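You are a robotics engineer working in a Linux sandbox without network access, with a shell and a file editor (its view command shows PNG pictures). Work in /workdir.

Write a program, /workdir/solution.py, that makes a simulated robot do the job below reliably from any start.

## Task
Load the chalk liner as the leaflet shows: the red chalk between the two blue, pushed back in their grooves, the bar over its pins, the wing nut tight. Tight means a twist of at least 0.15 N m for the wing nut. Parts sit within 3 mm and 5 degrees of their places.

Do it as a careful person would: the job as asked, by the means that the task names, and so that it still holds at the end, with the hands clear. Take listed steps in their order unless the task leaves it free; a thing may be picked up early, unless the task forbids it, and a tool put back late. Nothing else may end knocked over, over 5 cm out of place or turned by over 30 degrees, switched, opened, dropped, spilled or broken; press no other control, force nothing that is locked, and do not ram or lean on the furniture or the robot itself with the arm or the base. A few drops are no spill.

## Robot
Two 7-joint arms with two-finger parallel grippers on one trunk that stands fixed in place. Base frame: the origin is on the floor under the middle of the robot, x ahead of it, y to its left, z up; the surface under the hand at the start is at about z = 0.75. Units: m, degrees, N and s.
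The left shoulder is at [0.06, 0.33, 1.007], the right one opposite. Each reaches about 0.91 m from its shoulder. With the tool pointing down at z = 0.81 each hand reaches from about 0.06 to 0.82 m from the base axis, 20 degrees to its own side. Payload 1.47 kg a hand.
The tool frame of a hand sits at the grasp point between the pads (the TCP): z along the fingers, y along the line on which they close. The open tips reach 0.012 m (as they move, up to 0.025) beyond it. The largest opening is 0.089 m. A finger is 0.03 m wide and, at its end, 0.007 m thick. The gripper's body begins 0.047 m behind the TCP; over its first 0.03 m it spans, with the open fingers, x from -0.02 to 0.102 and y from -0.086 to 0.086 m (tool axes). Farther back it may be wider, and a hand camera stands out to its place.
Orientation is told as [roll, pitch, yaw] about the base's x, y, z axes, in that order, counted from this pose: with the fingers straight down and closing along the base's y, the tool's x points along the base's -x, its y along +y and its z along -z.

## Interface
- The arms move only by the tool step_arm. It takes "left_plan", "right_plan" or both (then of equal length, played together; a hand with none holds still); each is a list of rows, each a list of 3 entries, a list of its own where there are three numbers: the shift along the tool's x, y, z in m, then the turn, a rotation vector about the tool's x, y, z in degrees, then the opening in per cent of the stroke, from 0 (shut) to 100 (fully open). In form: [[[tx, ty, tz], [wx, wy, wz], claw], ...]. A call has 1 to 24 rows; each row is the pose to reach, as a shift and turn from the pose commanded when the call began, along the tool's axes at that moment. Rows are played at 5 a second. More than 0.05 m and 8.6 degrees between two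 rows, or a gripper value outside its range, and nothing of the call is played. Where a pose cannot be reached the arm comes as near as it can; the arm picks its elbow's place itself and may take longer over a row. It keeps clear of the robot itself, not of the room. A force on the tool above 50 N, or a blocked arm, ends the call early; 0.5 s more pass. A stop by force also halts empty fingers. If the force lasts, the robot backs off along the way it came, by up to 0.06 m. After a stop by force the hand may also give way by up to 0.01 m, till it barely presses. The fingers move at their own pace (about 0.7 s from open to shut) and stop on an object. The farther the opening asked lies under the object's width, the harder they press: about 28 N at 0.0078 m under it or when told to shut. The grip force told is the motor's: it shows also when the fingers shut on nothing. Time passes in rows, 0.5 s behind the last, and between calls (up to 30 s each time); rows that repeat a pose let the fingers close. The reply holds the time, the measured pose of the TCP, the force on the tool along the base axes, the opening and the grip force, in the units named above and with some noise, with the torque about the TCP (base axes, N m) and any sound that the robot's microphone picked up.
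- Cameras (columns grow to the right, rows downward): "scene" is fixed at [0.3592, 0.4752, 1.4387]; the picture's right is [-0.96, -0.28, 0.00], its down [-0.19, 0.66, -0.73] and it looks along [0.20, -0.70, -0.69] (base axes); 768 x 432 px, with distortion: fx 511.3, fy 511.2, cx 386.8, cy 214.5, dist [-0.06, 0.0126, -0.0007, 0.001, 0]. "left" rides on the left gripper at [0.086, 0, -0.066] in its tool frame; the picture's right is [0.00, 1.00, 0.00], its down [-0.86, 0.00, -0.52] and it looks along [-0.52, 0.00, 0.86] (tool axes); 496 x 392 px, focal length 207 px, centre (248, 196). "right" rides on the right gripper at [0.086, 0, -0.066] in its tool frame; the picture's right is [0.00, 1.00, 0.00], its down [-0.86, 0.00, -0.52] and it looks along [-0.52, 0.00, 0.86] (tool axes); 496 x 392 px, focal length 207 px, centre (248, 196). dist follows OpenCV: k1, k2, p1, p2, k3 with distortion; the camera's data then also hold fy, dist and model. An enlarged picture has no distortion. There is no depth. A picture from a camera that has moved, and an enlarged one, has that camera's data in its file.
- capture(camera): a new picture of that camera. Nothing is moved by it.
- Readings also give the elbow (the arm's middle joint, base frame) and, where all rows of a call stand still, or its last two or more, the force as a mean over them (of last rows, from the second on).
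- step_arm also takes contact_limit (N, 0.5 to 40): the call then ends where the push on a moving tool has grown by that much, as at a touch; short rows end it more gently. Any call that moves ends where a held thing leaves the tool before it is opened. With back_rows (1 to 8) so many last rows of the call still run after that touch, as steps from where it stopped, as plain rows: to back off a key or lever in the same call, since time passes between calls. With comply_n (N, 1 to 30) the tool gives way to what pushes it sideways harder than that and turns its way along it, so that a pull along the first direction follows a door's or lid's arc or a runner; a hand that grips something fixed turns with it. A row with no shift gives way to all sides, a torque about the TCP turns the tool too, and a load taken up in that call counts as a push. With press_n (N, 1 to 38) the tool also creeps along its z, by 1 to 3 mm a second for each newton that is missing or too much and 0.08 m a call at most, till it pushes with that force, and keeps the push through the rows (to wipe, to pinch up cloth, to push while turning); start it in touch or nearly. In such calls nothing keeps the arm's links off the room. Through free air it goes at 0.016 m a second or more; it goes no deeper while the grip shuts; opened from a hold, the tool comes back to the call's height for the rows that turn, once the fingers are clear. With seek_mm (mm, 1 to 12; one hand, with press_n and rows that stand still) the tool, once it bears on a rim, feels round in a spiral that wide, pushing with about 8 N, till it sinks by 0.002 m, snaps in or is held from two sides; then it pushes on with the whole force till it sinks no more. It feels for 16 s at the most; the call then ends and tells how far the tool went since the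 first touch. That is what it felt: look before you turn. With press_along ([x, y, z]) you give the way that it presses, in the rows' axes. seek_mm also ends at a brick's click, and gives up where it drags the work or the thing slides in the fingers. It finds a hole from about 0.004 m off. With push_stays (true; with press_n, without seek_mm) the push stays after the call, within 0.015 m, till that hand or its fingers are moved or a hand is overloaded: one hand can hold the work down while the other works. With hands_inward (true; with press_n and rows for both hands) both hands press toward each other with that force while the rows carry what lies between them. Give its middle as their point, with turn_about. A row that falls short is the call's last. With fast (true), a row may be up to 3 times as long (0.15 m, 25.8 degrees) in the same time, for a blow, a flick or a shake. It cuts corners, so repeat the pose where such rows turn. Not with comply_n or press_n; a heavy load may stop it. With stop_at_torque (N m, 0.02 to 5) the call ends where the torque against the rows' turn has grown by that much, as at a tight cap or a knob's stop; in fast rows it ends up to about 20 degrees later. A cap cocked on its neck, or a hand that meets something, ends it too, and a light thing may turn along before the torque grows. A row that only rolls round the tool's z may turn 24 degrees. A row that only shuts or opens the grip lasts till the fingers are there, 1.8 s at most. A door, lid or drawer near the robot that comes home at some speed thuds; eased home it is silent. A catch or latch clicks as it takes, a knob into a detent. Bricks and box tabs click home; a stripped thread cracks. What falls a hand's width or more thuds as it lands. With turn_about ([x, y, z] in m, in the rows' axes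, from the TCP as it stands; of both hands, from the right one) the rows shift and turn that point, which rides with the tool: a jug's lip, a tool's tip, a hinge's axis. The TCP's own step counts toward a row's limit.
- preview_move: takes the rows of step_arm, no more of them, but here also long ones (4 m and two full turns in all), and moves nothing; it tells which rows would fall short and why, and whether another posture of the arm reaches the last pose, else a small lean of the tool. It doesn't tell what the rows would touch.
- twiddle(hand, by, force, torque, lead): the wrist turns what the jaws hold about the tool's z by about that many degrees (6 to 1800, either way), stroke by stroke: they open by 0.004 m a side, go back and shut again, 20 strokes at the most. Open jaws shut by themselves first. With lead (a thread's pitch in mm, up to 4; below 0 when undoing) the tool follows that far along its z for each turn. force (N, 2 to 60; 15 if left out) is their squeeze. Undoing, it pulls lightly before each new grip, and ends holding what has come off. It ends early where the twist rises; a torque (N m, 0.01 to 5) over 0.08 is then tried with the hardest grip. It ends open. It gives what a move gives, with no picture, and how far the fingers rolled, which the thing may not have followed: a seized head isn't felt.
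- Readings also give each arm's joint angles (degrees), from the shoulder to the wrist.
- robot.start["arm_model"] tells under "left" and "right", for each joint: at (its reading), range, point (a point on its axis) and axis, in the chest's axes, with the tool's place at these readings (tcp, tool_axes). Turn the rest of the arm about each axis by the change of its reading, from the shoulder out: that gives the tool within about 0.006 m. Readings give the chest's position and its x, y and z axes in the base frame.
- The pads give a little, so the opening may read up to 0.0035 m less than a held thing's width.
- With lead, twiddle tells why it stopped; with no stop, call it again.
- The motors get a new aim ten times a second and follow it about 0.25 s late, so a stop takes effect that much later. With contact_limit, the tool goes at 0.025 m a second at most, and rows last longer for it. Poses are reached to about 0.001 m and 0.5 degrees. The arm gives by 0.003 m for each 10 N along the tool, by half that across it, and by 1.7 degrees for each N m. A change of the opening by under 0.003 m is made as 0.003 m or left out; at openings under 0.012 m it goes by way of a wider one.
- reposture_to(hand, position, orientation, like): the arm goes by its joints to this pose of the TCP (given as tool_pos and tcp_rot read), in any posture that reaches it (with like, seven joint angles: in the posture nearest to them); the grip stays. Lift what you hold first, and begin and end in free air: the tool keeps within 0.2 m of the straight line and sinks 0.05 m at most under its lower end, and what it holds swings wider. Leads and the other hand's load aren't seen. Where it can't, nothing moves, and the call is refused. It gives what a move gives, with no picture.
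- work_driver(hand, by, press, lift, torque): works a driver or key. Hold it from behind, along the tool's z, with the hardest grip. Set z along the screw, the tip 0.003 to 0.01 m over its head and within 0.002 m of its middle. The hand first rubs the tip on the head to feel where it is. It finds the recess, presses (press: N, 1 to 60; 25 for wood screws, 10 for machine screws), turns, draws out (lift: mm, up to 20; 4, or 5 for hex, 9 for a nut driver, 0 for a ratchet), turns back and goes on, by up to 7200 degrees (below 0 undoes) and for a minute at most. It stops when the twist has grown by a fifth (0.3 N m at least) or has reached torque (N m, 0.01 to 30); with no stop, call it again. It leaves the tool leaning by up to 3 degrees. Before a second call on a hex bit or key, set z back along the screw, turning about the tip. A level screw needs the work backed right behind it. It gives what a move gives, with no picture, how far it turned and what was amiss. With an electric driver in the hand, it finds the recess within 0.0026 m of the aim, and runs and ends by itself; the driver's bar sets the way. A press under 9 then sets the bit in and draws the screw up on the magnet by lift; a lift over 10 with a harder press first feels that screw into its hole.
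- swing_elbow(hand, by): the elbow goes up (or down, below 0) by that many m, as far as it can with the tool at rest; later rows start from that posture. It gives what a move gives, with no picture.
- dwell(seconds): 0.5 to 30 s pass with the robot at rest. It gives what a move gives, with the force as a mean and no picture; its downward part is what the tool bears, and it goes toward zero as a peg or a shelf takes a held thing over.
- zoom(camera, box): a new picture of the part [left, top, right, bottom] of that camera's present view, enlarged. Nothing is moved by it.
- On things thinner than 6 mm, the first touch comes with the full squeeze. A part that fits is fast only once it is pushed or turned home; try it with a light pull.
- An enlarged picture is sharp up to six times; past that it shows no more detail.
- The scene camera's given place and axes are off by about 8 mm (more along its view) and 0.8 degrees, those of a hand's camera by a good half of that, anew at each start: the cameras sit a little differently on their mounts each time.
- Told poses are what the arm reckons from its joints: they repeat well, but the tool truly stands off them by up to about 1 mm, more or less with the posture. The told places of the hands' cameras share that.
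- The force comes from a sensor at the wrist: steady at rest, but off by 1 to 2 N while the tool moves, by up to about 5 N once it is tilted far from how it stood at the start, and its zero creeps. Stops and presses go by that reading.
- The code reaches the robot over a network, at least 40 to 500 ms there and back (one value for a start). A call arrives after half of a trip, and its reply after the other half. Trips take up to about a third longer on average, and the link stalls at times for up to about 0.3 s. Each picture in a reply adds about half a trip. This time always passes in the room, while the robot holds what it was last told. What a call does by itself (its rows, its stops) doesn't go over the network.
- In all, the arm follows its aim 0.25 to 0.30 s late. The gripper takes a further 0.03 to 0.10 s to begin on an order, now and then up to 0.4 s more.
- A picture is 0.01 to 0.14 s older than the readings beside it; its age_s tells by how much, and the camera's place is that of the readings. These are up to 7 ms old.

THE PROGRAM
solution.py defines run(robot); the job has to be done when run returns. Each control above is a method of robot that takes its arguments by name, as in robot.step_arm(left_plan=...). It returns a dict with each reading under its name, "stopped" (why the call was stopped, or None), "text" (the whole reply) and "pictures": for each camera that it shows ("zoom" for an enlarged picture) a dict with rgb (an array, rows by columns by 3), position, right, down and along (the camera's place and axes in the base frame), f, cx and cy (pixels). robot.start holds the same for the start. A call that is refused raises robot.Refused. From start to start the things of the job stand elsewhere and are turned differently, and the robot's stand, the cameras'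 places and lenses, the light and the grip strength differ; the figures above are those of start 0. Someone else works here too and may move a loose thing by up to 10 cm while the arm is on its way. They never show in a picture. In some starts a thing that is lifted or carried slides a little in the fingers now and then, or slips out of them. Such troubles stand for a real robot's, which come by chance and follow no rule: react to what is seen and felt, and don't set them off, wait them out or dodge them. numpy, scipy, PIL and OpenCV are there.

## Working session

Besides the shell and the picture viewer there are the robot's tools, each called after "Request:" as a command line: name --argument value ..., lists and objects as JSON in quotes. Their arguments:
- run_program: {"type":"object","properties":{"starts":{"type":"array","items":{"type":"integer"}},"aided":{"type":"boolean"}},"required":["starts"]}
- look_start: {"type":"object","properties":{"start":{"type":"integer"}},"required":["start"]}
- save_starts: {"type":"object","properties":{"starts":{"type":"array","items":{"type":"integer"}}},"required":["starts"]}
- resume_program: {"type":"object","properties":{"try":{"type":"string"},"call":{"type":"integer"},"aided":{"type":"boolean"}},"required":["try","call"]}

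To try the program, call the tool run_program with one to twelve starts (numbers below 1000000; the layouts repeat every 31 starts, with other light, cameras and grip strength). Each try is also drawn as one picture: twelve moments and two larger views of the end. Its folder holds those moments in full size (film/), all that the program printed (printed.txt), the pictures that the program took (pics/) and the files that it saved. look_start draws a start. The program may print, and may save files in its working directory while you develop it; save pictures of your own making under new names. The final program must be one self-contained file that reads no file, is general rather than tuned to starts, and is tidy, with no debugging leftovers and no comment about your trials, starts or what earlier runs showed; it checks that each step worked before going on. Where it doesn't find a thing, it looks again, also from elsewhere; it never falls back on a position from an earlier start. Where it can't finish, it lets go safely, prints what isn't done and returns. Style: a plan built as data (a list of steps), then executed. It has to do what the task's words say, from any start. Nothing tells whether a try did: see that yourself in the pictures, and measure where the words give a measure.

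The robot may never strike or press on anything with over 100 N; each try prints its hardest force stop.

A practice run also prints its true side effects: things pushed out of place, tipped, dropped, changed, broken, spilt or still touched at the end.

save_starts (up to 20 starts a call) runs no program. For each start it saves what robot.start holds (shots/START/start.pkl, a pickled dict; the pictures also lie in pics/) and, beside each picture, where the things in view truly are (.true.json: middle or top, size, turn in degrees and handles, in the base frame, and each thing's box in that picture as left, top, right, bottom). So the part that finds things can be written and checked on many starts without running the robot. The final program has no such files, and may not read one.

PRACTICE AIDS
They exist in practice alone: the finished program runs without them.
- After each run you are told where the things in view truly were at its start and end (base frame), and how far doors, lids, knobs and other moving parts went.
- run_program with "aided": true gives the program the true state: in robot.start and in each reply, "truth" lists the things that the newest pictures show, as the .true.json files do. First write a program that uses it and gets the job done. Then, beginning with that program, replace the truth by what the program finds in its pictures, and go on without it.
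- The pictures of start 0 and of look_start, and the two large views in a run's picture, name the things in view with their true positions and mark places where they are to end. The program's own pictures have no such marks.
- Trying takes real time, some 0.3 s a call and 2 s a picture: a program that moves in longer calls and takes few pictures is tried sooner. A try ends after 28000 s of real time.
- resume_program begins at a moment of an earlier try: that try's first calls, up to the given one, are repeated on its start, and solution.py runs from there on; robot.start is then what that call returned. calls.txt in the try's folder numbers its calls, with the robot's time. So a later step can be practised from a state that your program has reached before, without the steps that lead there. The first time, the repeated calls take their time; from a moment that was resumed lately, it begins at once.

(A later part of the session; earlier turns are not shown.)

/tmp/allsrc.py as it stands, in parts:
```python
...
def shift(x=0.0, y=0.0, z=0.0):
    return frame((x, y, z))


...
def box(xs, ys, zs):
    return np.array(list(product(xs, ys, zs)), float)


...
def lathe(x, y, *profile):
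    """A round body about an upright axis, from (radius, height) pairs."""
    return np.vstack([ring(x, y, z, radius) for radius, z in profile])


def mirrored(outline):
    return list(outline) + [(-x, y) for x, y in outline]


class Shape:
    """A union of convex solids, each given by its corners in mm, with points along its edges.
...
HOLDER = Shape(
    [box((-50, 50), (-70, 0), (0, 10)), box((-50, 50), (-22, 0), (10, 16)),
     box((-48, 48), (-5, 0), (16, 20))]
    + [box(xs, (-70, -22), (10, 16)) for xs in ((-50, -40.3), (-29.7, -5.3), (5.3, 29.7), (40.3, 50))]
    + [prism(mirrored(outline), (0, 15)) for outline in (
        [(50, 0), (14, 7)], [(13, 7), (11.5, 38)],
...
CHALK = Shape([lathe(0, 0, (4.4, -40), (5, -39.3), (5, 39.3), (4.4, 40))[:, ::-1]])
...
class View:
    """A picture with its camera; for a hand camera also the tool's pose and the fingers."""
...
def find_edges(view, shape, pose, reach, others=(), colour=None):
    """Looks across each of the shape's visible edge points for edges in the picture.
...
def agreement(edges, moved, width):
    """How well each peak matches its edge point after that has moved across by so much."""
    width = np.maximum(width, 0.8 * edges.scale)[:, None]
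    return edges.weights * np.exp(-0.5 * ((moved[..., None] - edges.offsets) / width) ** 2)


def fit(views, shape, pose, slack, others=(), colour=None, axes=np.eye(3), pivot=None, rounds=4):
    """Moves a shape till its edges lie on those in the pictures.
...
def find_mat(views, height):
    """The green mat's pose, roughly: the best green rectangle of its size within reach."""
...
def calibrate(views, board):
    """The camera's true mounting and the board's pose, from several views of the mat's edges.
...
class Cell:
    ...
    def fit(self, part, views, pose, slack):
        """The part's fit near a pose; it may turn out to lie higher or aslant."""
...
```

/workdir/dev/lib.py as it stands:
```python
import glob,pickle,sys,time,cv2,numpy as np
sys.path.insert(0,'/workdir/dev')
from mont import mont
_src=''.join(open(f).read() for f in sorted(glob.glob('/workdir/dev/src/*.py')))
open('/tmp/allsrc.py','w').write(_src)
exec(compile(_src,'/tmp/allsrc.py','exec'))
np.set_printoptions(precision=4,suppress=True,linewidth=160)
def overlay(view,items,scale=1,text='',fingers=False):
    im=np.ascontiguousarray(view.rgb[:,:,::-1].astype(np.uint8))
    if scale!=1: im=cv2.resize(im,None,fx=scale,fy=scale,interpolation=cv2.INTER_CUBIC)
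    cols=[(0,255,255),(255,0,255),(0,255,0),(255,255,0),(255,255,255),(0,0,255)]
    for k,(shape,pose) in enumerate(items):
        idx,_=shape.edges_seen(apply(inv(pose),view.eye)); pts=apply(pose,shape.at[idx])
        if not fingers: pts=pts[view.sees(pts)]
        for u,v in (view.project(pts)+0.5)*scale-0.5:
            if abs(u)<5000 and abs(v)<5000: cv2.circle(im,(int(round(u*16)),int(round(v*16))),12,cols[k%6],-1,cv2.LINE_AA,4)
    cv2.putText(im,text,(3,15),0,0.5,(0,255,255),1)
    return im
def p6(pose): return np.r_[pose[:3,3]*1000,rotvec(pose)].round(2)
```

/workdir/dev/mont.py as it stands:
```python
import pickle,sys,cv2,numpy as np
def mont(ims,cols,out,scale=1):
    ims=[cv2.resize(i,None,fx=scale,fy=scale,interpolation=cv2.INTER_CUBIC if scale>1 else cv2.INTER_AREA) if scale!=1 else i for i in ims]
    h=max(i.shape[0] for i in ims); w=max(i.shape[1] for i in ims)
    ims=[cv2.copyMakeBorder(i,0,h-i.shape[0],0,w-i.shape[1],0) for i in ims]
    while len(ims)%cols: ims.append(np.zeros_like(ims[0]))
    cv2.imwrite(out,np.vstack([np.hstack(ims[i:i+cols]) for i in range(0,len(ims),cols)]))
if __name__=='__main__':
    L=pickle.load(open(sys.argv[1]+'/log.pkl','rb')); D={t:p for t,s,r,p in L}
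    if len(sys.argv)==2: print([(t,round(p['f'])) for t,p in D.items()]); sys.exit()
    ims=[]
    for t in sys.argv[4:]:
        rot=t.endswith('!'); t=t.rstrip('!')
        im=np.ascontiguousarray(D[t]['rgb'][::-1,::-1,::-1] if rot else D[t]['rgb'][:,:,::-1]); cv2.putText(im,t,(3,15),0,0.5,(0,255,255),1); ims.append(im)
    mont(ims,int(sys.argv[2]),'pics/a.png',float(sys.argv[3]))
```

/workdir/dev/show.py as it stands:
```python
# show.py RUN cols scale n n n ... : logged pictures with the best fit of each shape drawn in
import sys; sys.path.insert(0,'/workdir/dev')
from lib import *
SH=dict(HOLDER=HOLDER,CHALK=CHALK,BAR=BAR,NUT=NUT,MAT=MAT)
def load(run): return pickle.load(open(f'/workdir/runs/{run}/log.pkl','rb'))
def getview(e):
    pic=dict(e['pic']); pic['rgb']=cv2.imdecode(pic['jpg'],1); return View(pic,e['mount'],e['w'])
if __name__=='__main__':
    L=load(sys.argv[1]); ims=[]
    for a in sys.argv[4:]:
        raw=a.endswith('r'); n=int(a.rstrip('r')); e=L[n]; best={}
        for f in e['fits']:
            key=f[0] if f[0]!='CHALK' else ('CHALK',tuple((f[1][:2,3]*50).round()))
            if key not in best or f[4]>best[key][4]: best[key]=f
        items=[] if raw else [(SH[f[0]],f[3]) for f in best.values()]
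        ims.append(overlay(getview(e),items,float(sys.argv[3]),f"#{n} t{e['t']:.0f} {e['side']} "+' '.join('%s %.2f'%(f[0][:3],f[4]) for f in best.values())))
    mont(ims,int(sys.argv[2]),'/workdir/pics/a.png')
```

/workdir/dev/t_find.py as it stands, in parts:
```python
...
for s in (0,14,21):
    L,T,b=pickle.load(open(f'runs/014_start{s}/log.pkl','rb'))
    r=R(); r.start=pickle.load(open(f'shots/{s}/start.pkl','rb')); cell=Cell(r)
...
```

View /workdir/pics/a.png

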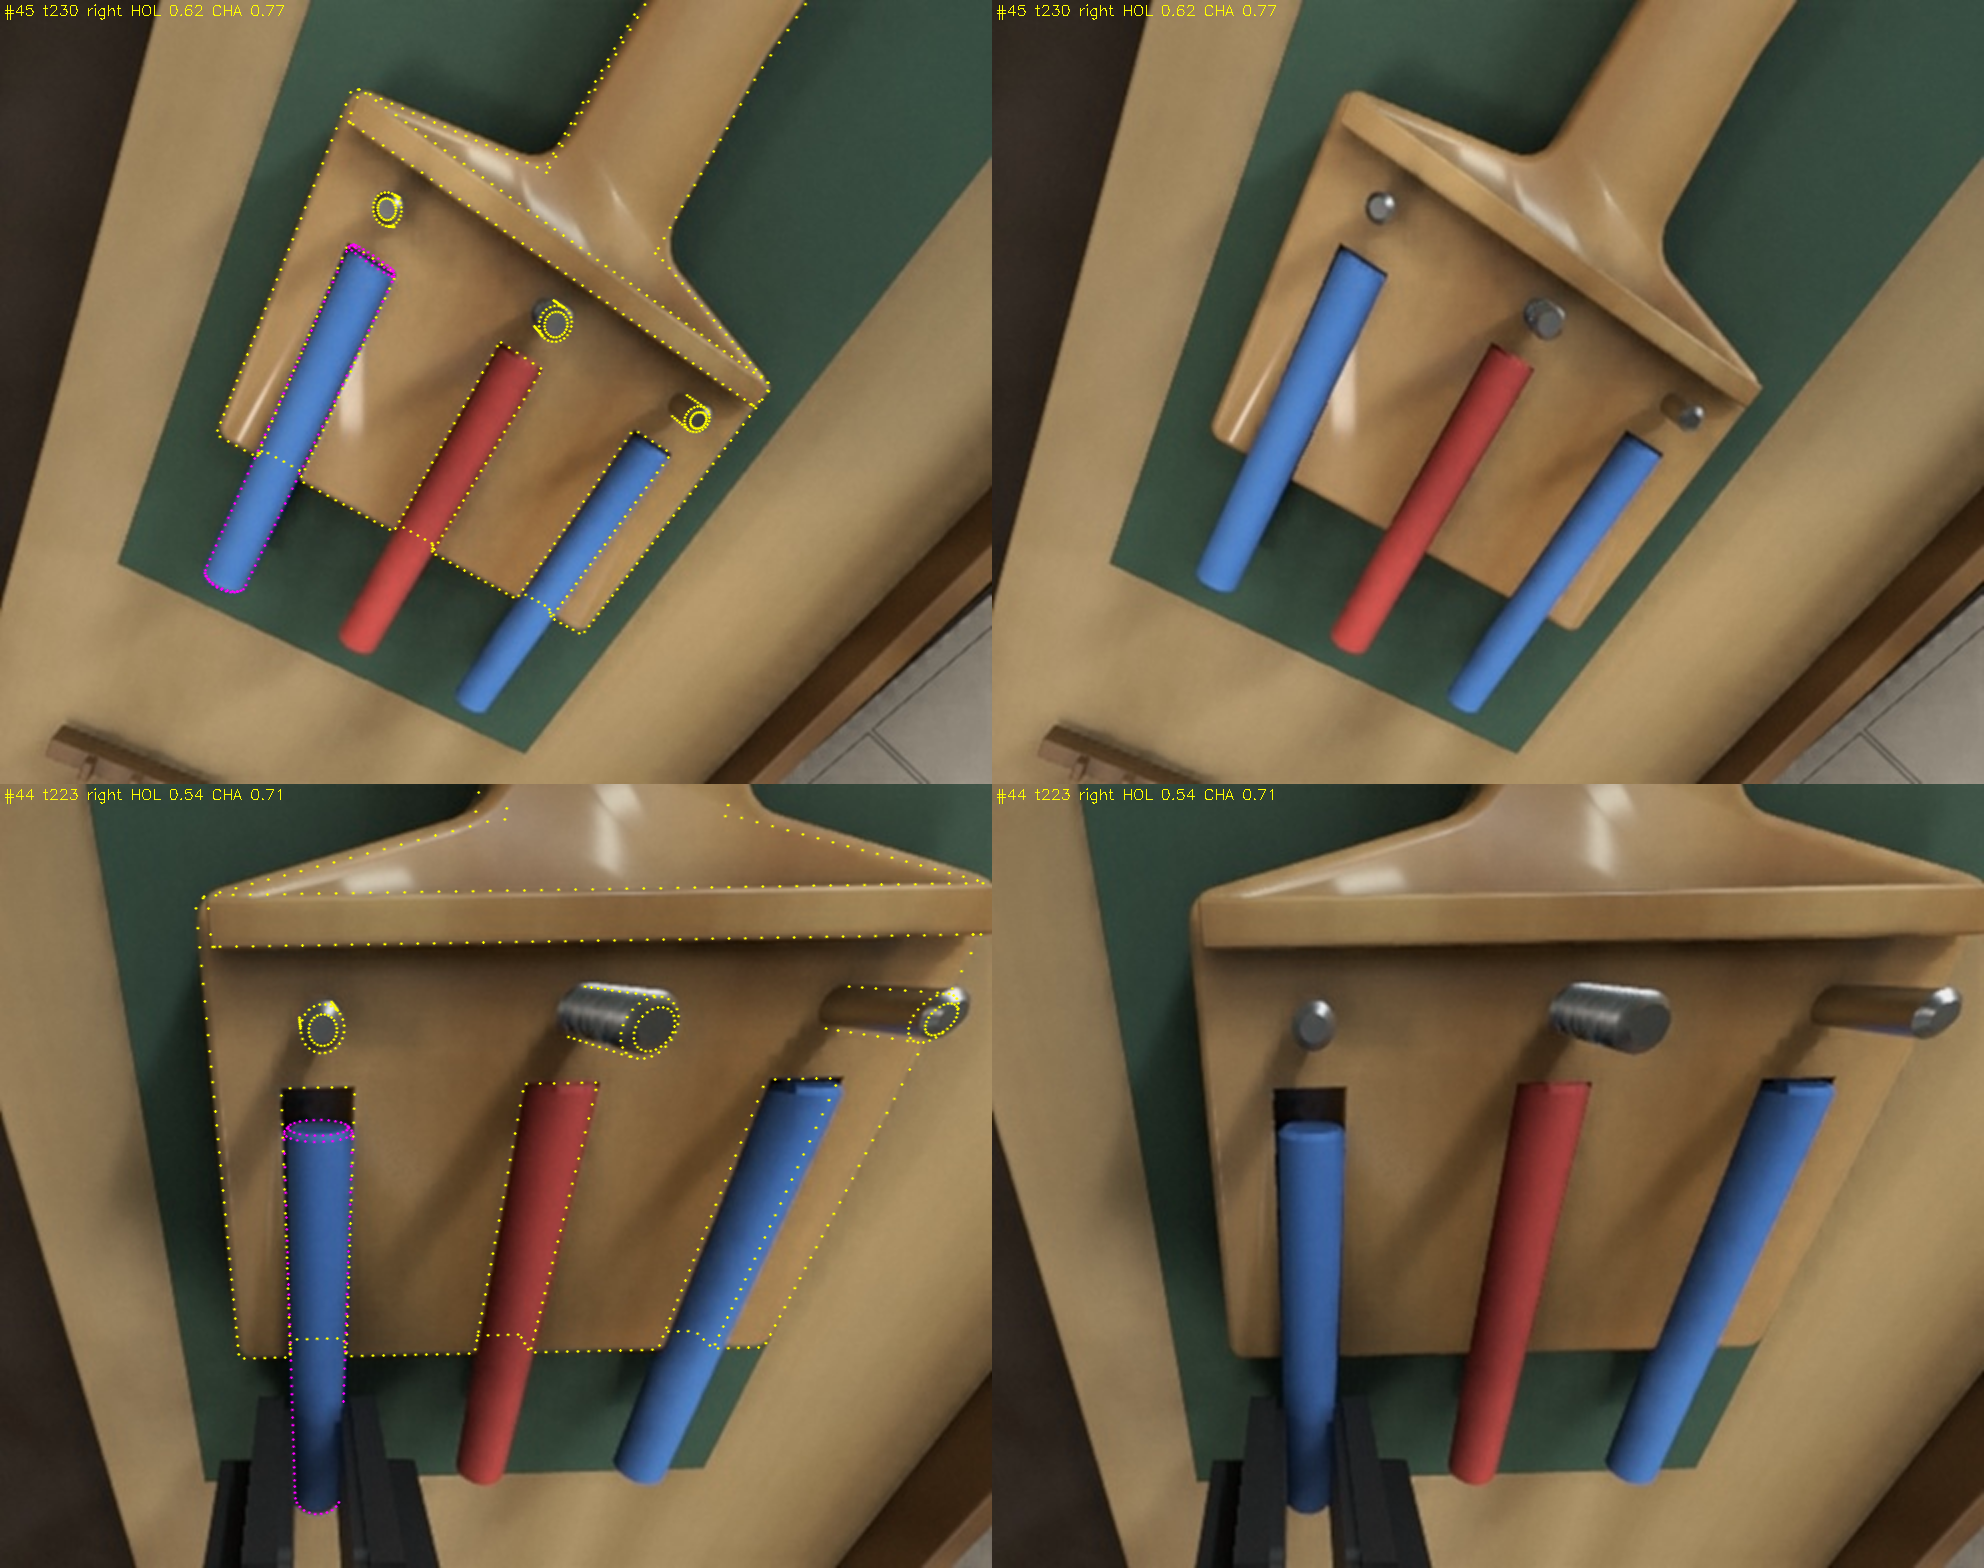

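```bash
cd /workdir; cat > dev/t_hold.py <<'E'
import sys; sys.path.insert(0,'dev')
from lib import *
from show import load,getview
def rounded(outline,top,radius):
    pts=[]
    for x,y in outline:
        for a in (0,30,60,90):
            for b in range(0,360,30):
                r=radius*np.cos(np.radians(a))
                for z in (radius*(1-np.sin(np.radians(a))),top-radius*(1-np.sin(np.radians(a)))):
                    pts.append((x+r*np.cos(np.radians(b)),y+r*np.sin(np.radians(b)),z))
    return np.unique(np.round(pts,6),axis=0)
P=dict(top=16,r=2,half=50,front=-70,ridge=20,rx=48,ry0=-5,ry1=0,pin=31.5,stud=36,gw=5.3,ge=-22,hr=4,ht=16,sy=8,w0=13,w1=11.5,y1=38,w2=14.3,y2=90,end=104.5,hole=92,sx=50,pr=2.5,sr=3)
def make(P):
    globals().update(P)
    head=rounded(mirrored([(half-r,front+r),(half-r,-r)]),top,r)
    def cut(xs,ys,zs): return np.clip(head,(xs[0],ys[0],zs[0]),(xs[1],ys[1],zs[1]))
    return Shape([cut((-60,60),(-80,10),(0,10)),cut((-60,60),(ge,10),(10,20)),box((-rx,rx),(ry0,ry1),(top-1,ridge))]
      +[cut(xs,(-80,ge),(10,20)) for xs in ((-60,-35-gw),(-35+gw,-gw),(gw,35-gw),(35+gw,60))]
      +[rounded(mirrored(o),ht,hr) for o in ([(sx-hr,-hr),(w0,sy-hr)],[(w0-hr,0),(w1-hr,y1)],[(w1-hr,y1),(w2-hr,y2),(w2-hr-1.5,y2+6),(4,end-hr)])]
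      +[lathe(x,-13,(pr,15),(pr,pin-1),(pr-0.9,pin)) for x in (-35,35)]+[lathe(0,-13,(sr,15),(sr,stud-1),(sr-0.9,stud))],holes=[(0,hole,ht,2.8)])
data=[]
for s in (0,14,21):
    L,T,b=pickle.load(open(f'runs/014_start{s}/log.pkl','rb'))
    for side in ('right','left'):
        vs=[View(p,None,r_['w']) for t,sd,r_,p in L if sd==side and t.startswith('cal')]
        z=[r_['pose'][2,3] for t,sd,r_,p in L if sd==side and t=='touch'][0]-0.0242
        mount,board,_=calibrate(vs[:4],find_mat(vs[:2],z+0.013).pose)
        data+=[(View(p,mount,r_['w']),board@shift(z=0.001),[]) for t,sd,r_,p in L if sd==side and t in('holder','cal4')]
L=load('015_start21')
for n in (12,13,15,25,45): data.append((getview(L[n]),L[n]['parts'][0],[(CHALK,f[3]) for f in L[n]['fits'] if f[0]=='CHALK'][-1:]+[(CHALK,p) for p in L[n]['parts'][1:4]]))
H=make(P); print(len(H.at))
def refit(H): return [fit([v],H,p,(2,2,0.1,0.1,0.1,1),o) for v,p,o in data]
print('old',[round(f.score,2) for f in refit(HOLDER)])
def total(H,poses):
    t=[]
    for (v,_,o),p in zip(data,poses):
        e=find_edges(v,H,p,0.001,o); t.append(agreement(e,np.zeros(len(e.points)),0.0003).max(axis=1).mean())
    return np.mean(t)
for it,step in enumerate((0.8,0.4,0.2)):
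    fs=refit(H); poses=[f.pose for f in fs]; best=total(H,poses); print([round(f.score,2) for f in fs],best,flush=True)
    for k in P:
        for d in (step,-step):
            ok=False
            for _ in range(4):
                Q=dict(P); Q[k]+=d*(4 if k in('y1','y2') else 1)
                try: H2=make(Q)
                except Exception: break
                t=total(H2,poses)
                if t>best+0.0005: P,H,best,ok=Q,H2,t,True
                else: break
            if ok: break
    print({k:round(v,2) for k,v in P.items()},best,flush=True)
fs=refit(H); print([round(f.score,2) for f in fs])
mont([overlay(data[k][0],[(H,fs[k].pose)],1.9) for k in (1,7,12,16)],2,'pics/a.png')
E
rm -f pics/a.png; time python3 dev/t_hold.py
```

```text
3685
old [0.74, 0.6, 0.71, 0.6, 0.73, 0.62, 0.64, 0.55, 0.69, 0.58, 0.65, 0.59, 0.48, 0.53, 0.6, 0.58, 0.62]
[0.76, 0.69, 0.74, 0.68, 0.68, 0.59, 0.67, 0.64, 0.68, 0.61, 0.72, 0.7, 0.44, 0.57, 0.63, 0.62, 0.62] 0.6531601229912948
{'top': 16, 'r': 1.2, 'half': 50, 'front': -70, 'ridge': 20, 'rx': 48, 'ry0': -5, 'ry1': 0, 'pin': 32.3, 'stud': 36, 'gw': 5.3, 'ge': -22, 'hr': 3.2, 'ht': 16, 'sy': 9.6, 'w0': 13.8, 'w1': 11.5, 'y1': 41.2, 'w2': 14.3, 'y2': 93.2, 'end': 106.1, 'hole': 92.8, 'sx': 50, 'pr': 2.5, 'sr': 3} 0.6937216524631794
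[0.79, 0.73, 0.79, 0.72, 0.74, 0.69, 0.74, 0.69, 0.73, 0.68, 0.76, 0.74, 0.53, 0.61, 0.65, 0.64, 0.65] 0.7042023711971116
{'top': 16, 'r': 1.2, 'half': 50, 'front': -70, 'ridge': 20, 'rx': 48, 'ry0': -5, 'ry1': -0.4, 'pin': 32.3, 'stud': 36, 'gw': 5.3, 'ge': -22, 'hr': 2.8, 'ht': 16, 'sy': 9.2, 'w0': 13.8, 'w1': 11.5, 'y1': 41.2, 'w2': 14.3, 'y2': 93.2, 'end': 106.1, 'hole': 92.8, 'sx': 50.4, 'pr': 2.5, 'sr': 3} 0.7083206731916658
[0.79, 0.75, 0.8, 0.75, 0.74, 0.71, 0.75, 0.72, 0.73, 0.68, 0.76, 0.75, 0.57, 0.64, 0.66, 0.65, 0.66] 0.7163456232897446
{'top': 16.2, 'r': 1.6, 'half': 50.2, 'front': -70, 'ridge': 20, 'rx': 48, 'ry0': -5.2, 'ry1': -0.4, 'pin': 32.3, 'stud': 36.2, 'gw': 5.3, 'ge': -22, 'hr': 2.8, 'ht': 16, 'sy': 9.2, 'w0': 13.8, 'w1': 11.3, 'y1': 41.2, 'w2': 14.5, 'y2': 93.2, 'end': 106.1, 'hole': 92.8, 'sx': 50.4, 'pr': 2.5, 'sr': 3} 0.7397611801204728
[0.8, 0.76, 0.82, 0.78, 0.76, 0.74, 0.76, 0.75, 0.74, 0.72, 0.76, 0.78, 0.64, 0.69, 0.69, 0.69, 0.7]
real	0m57.969s
user	1m26.710s
sys	0m0.383s
```

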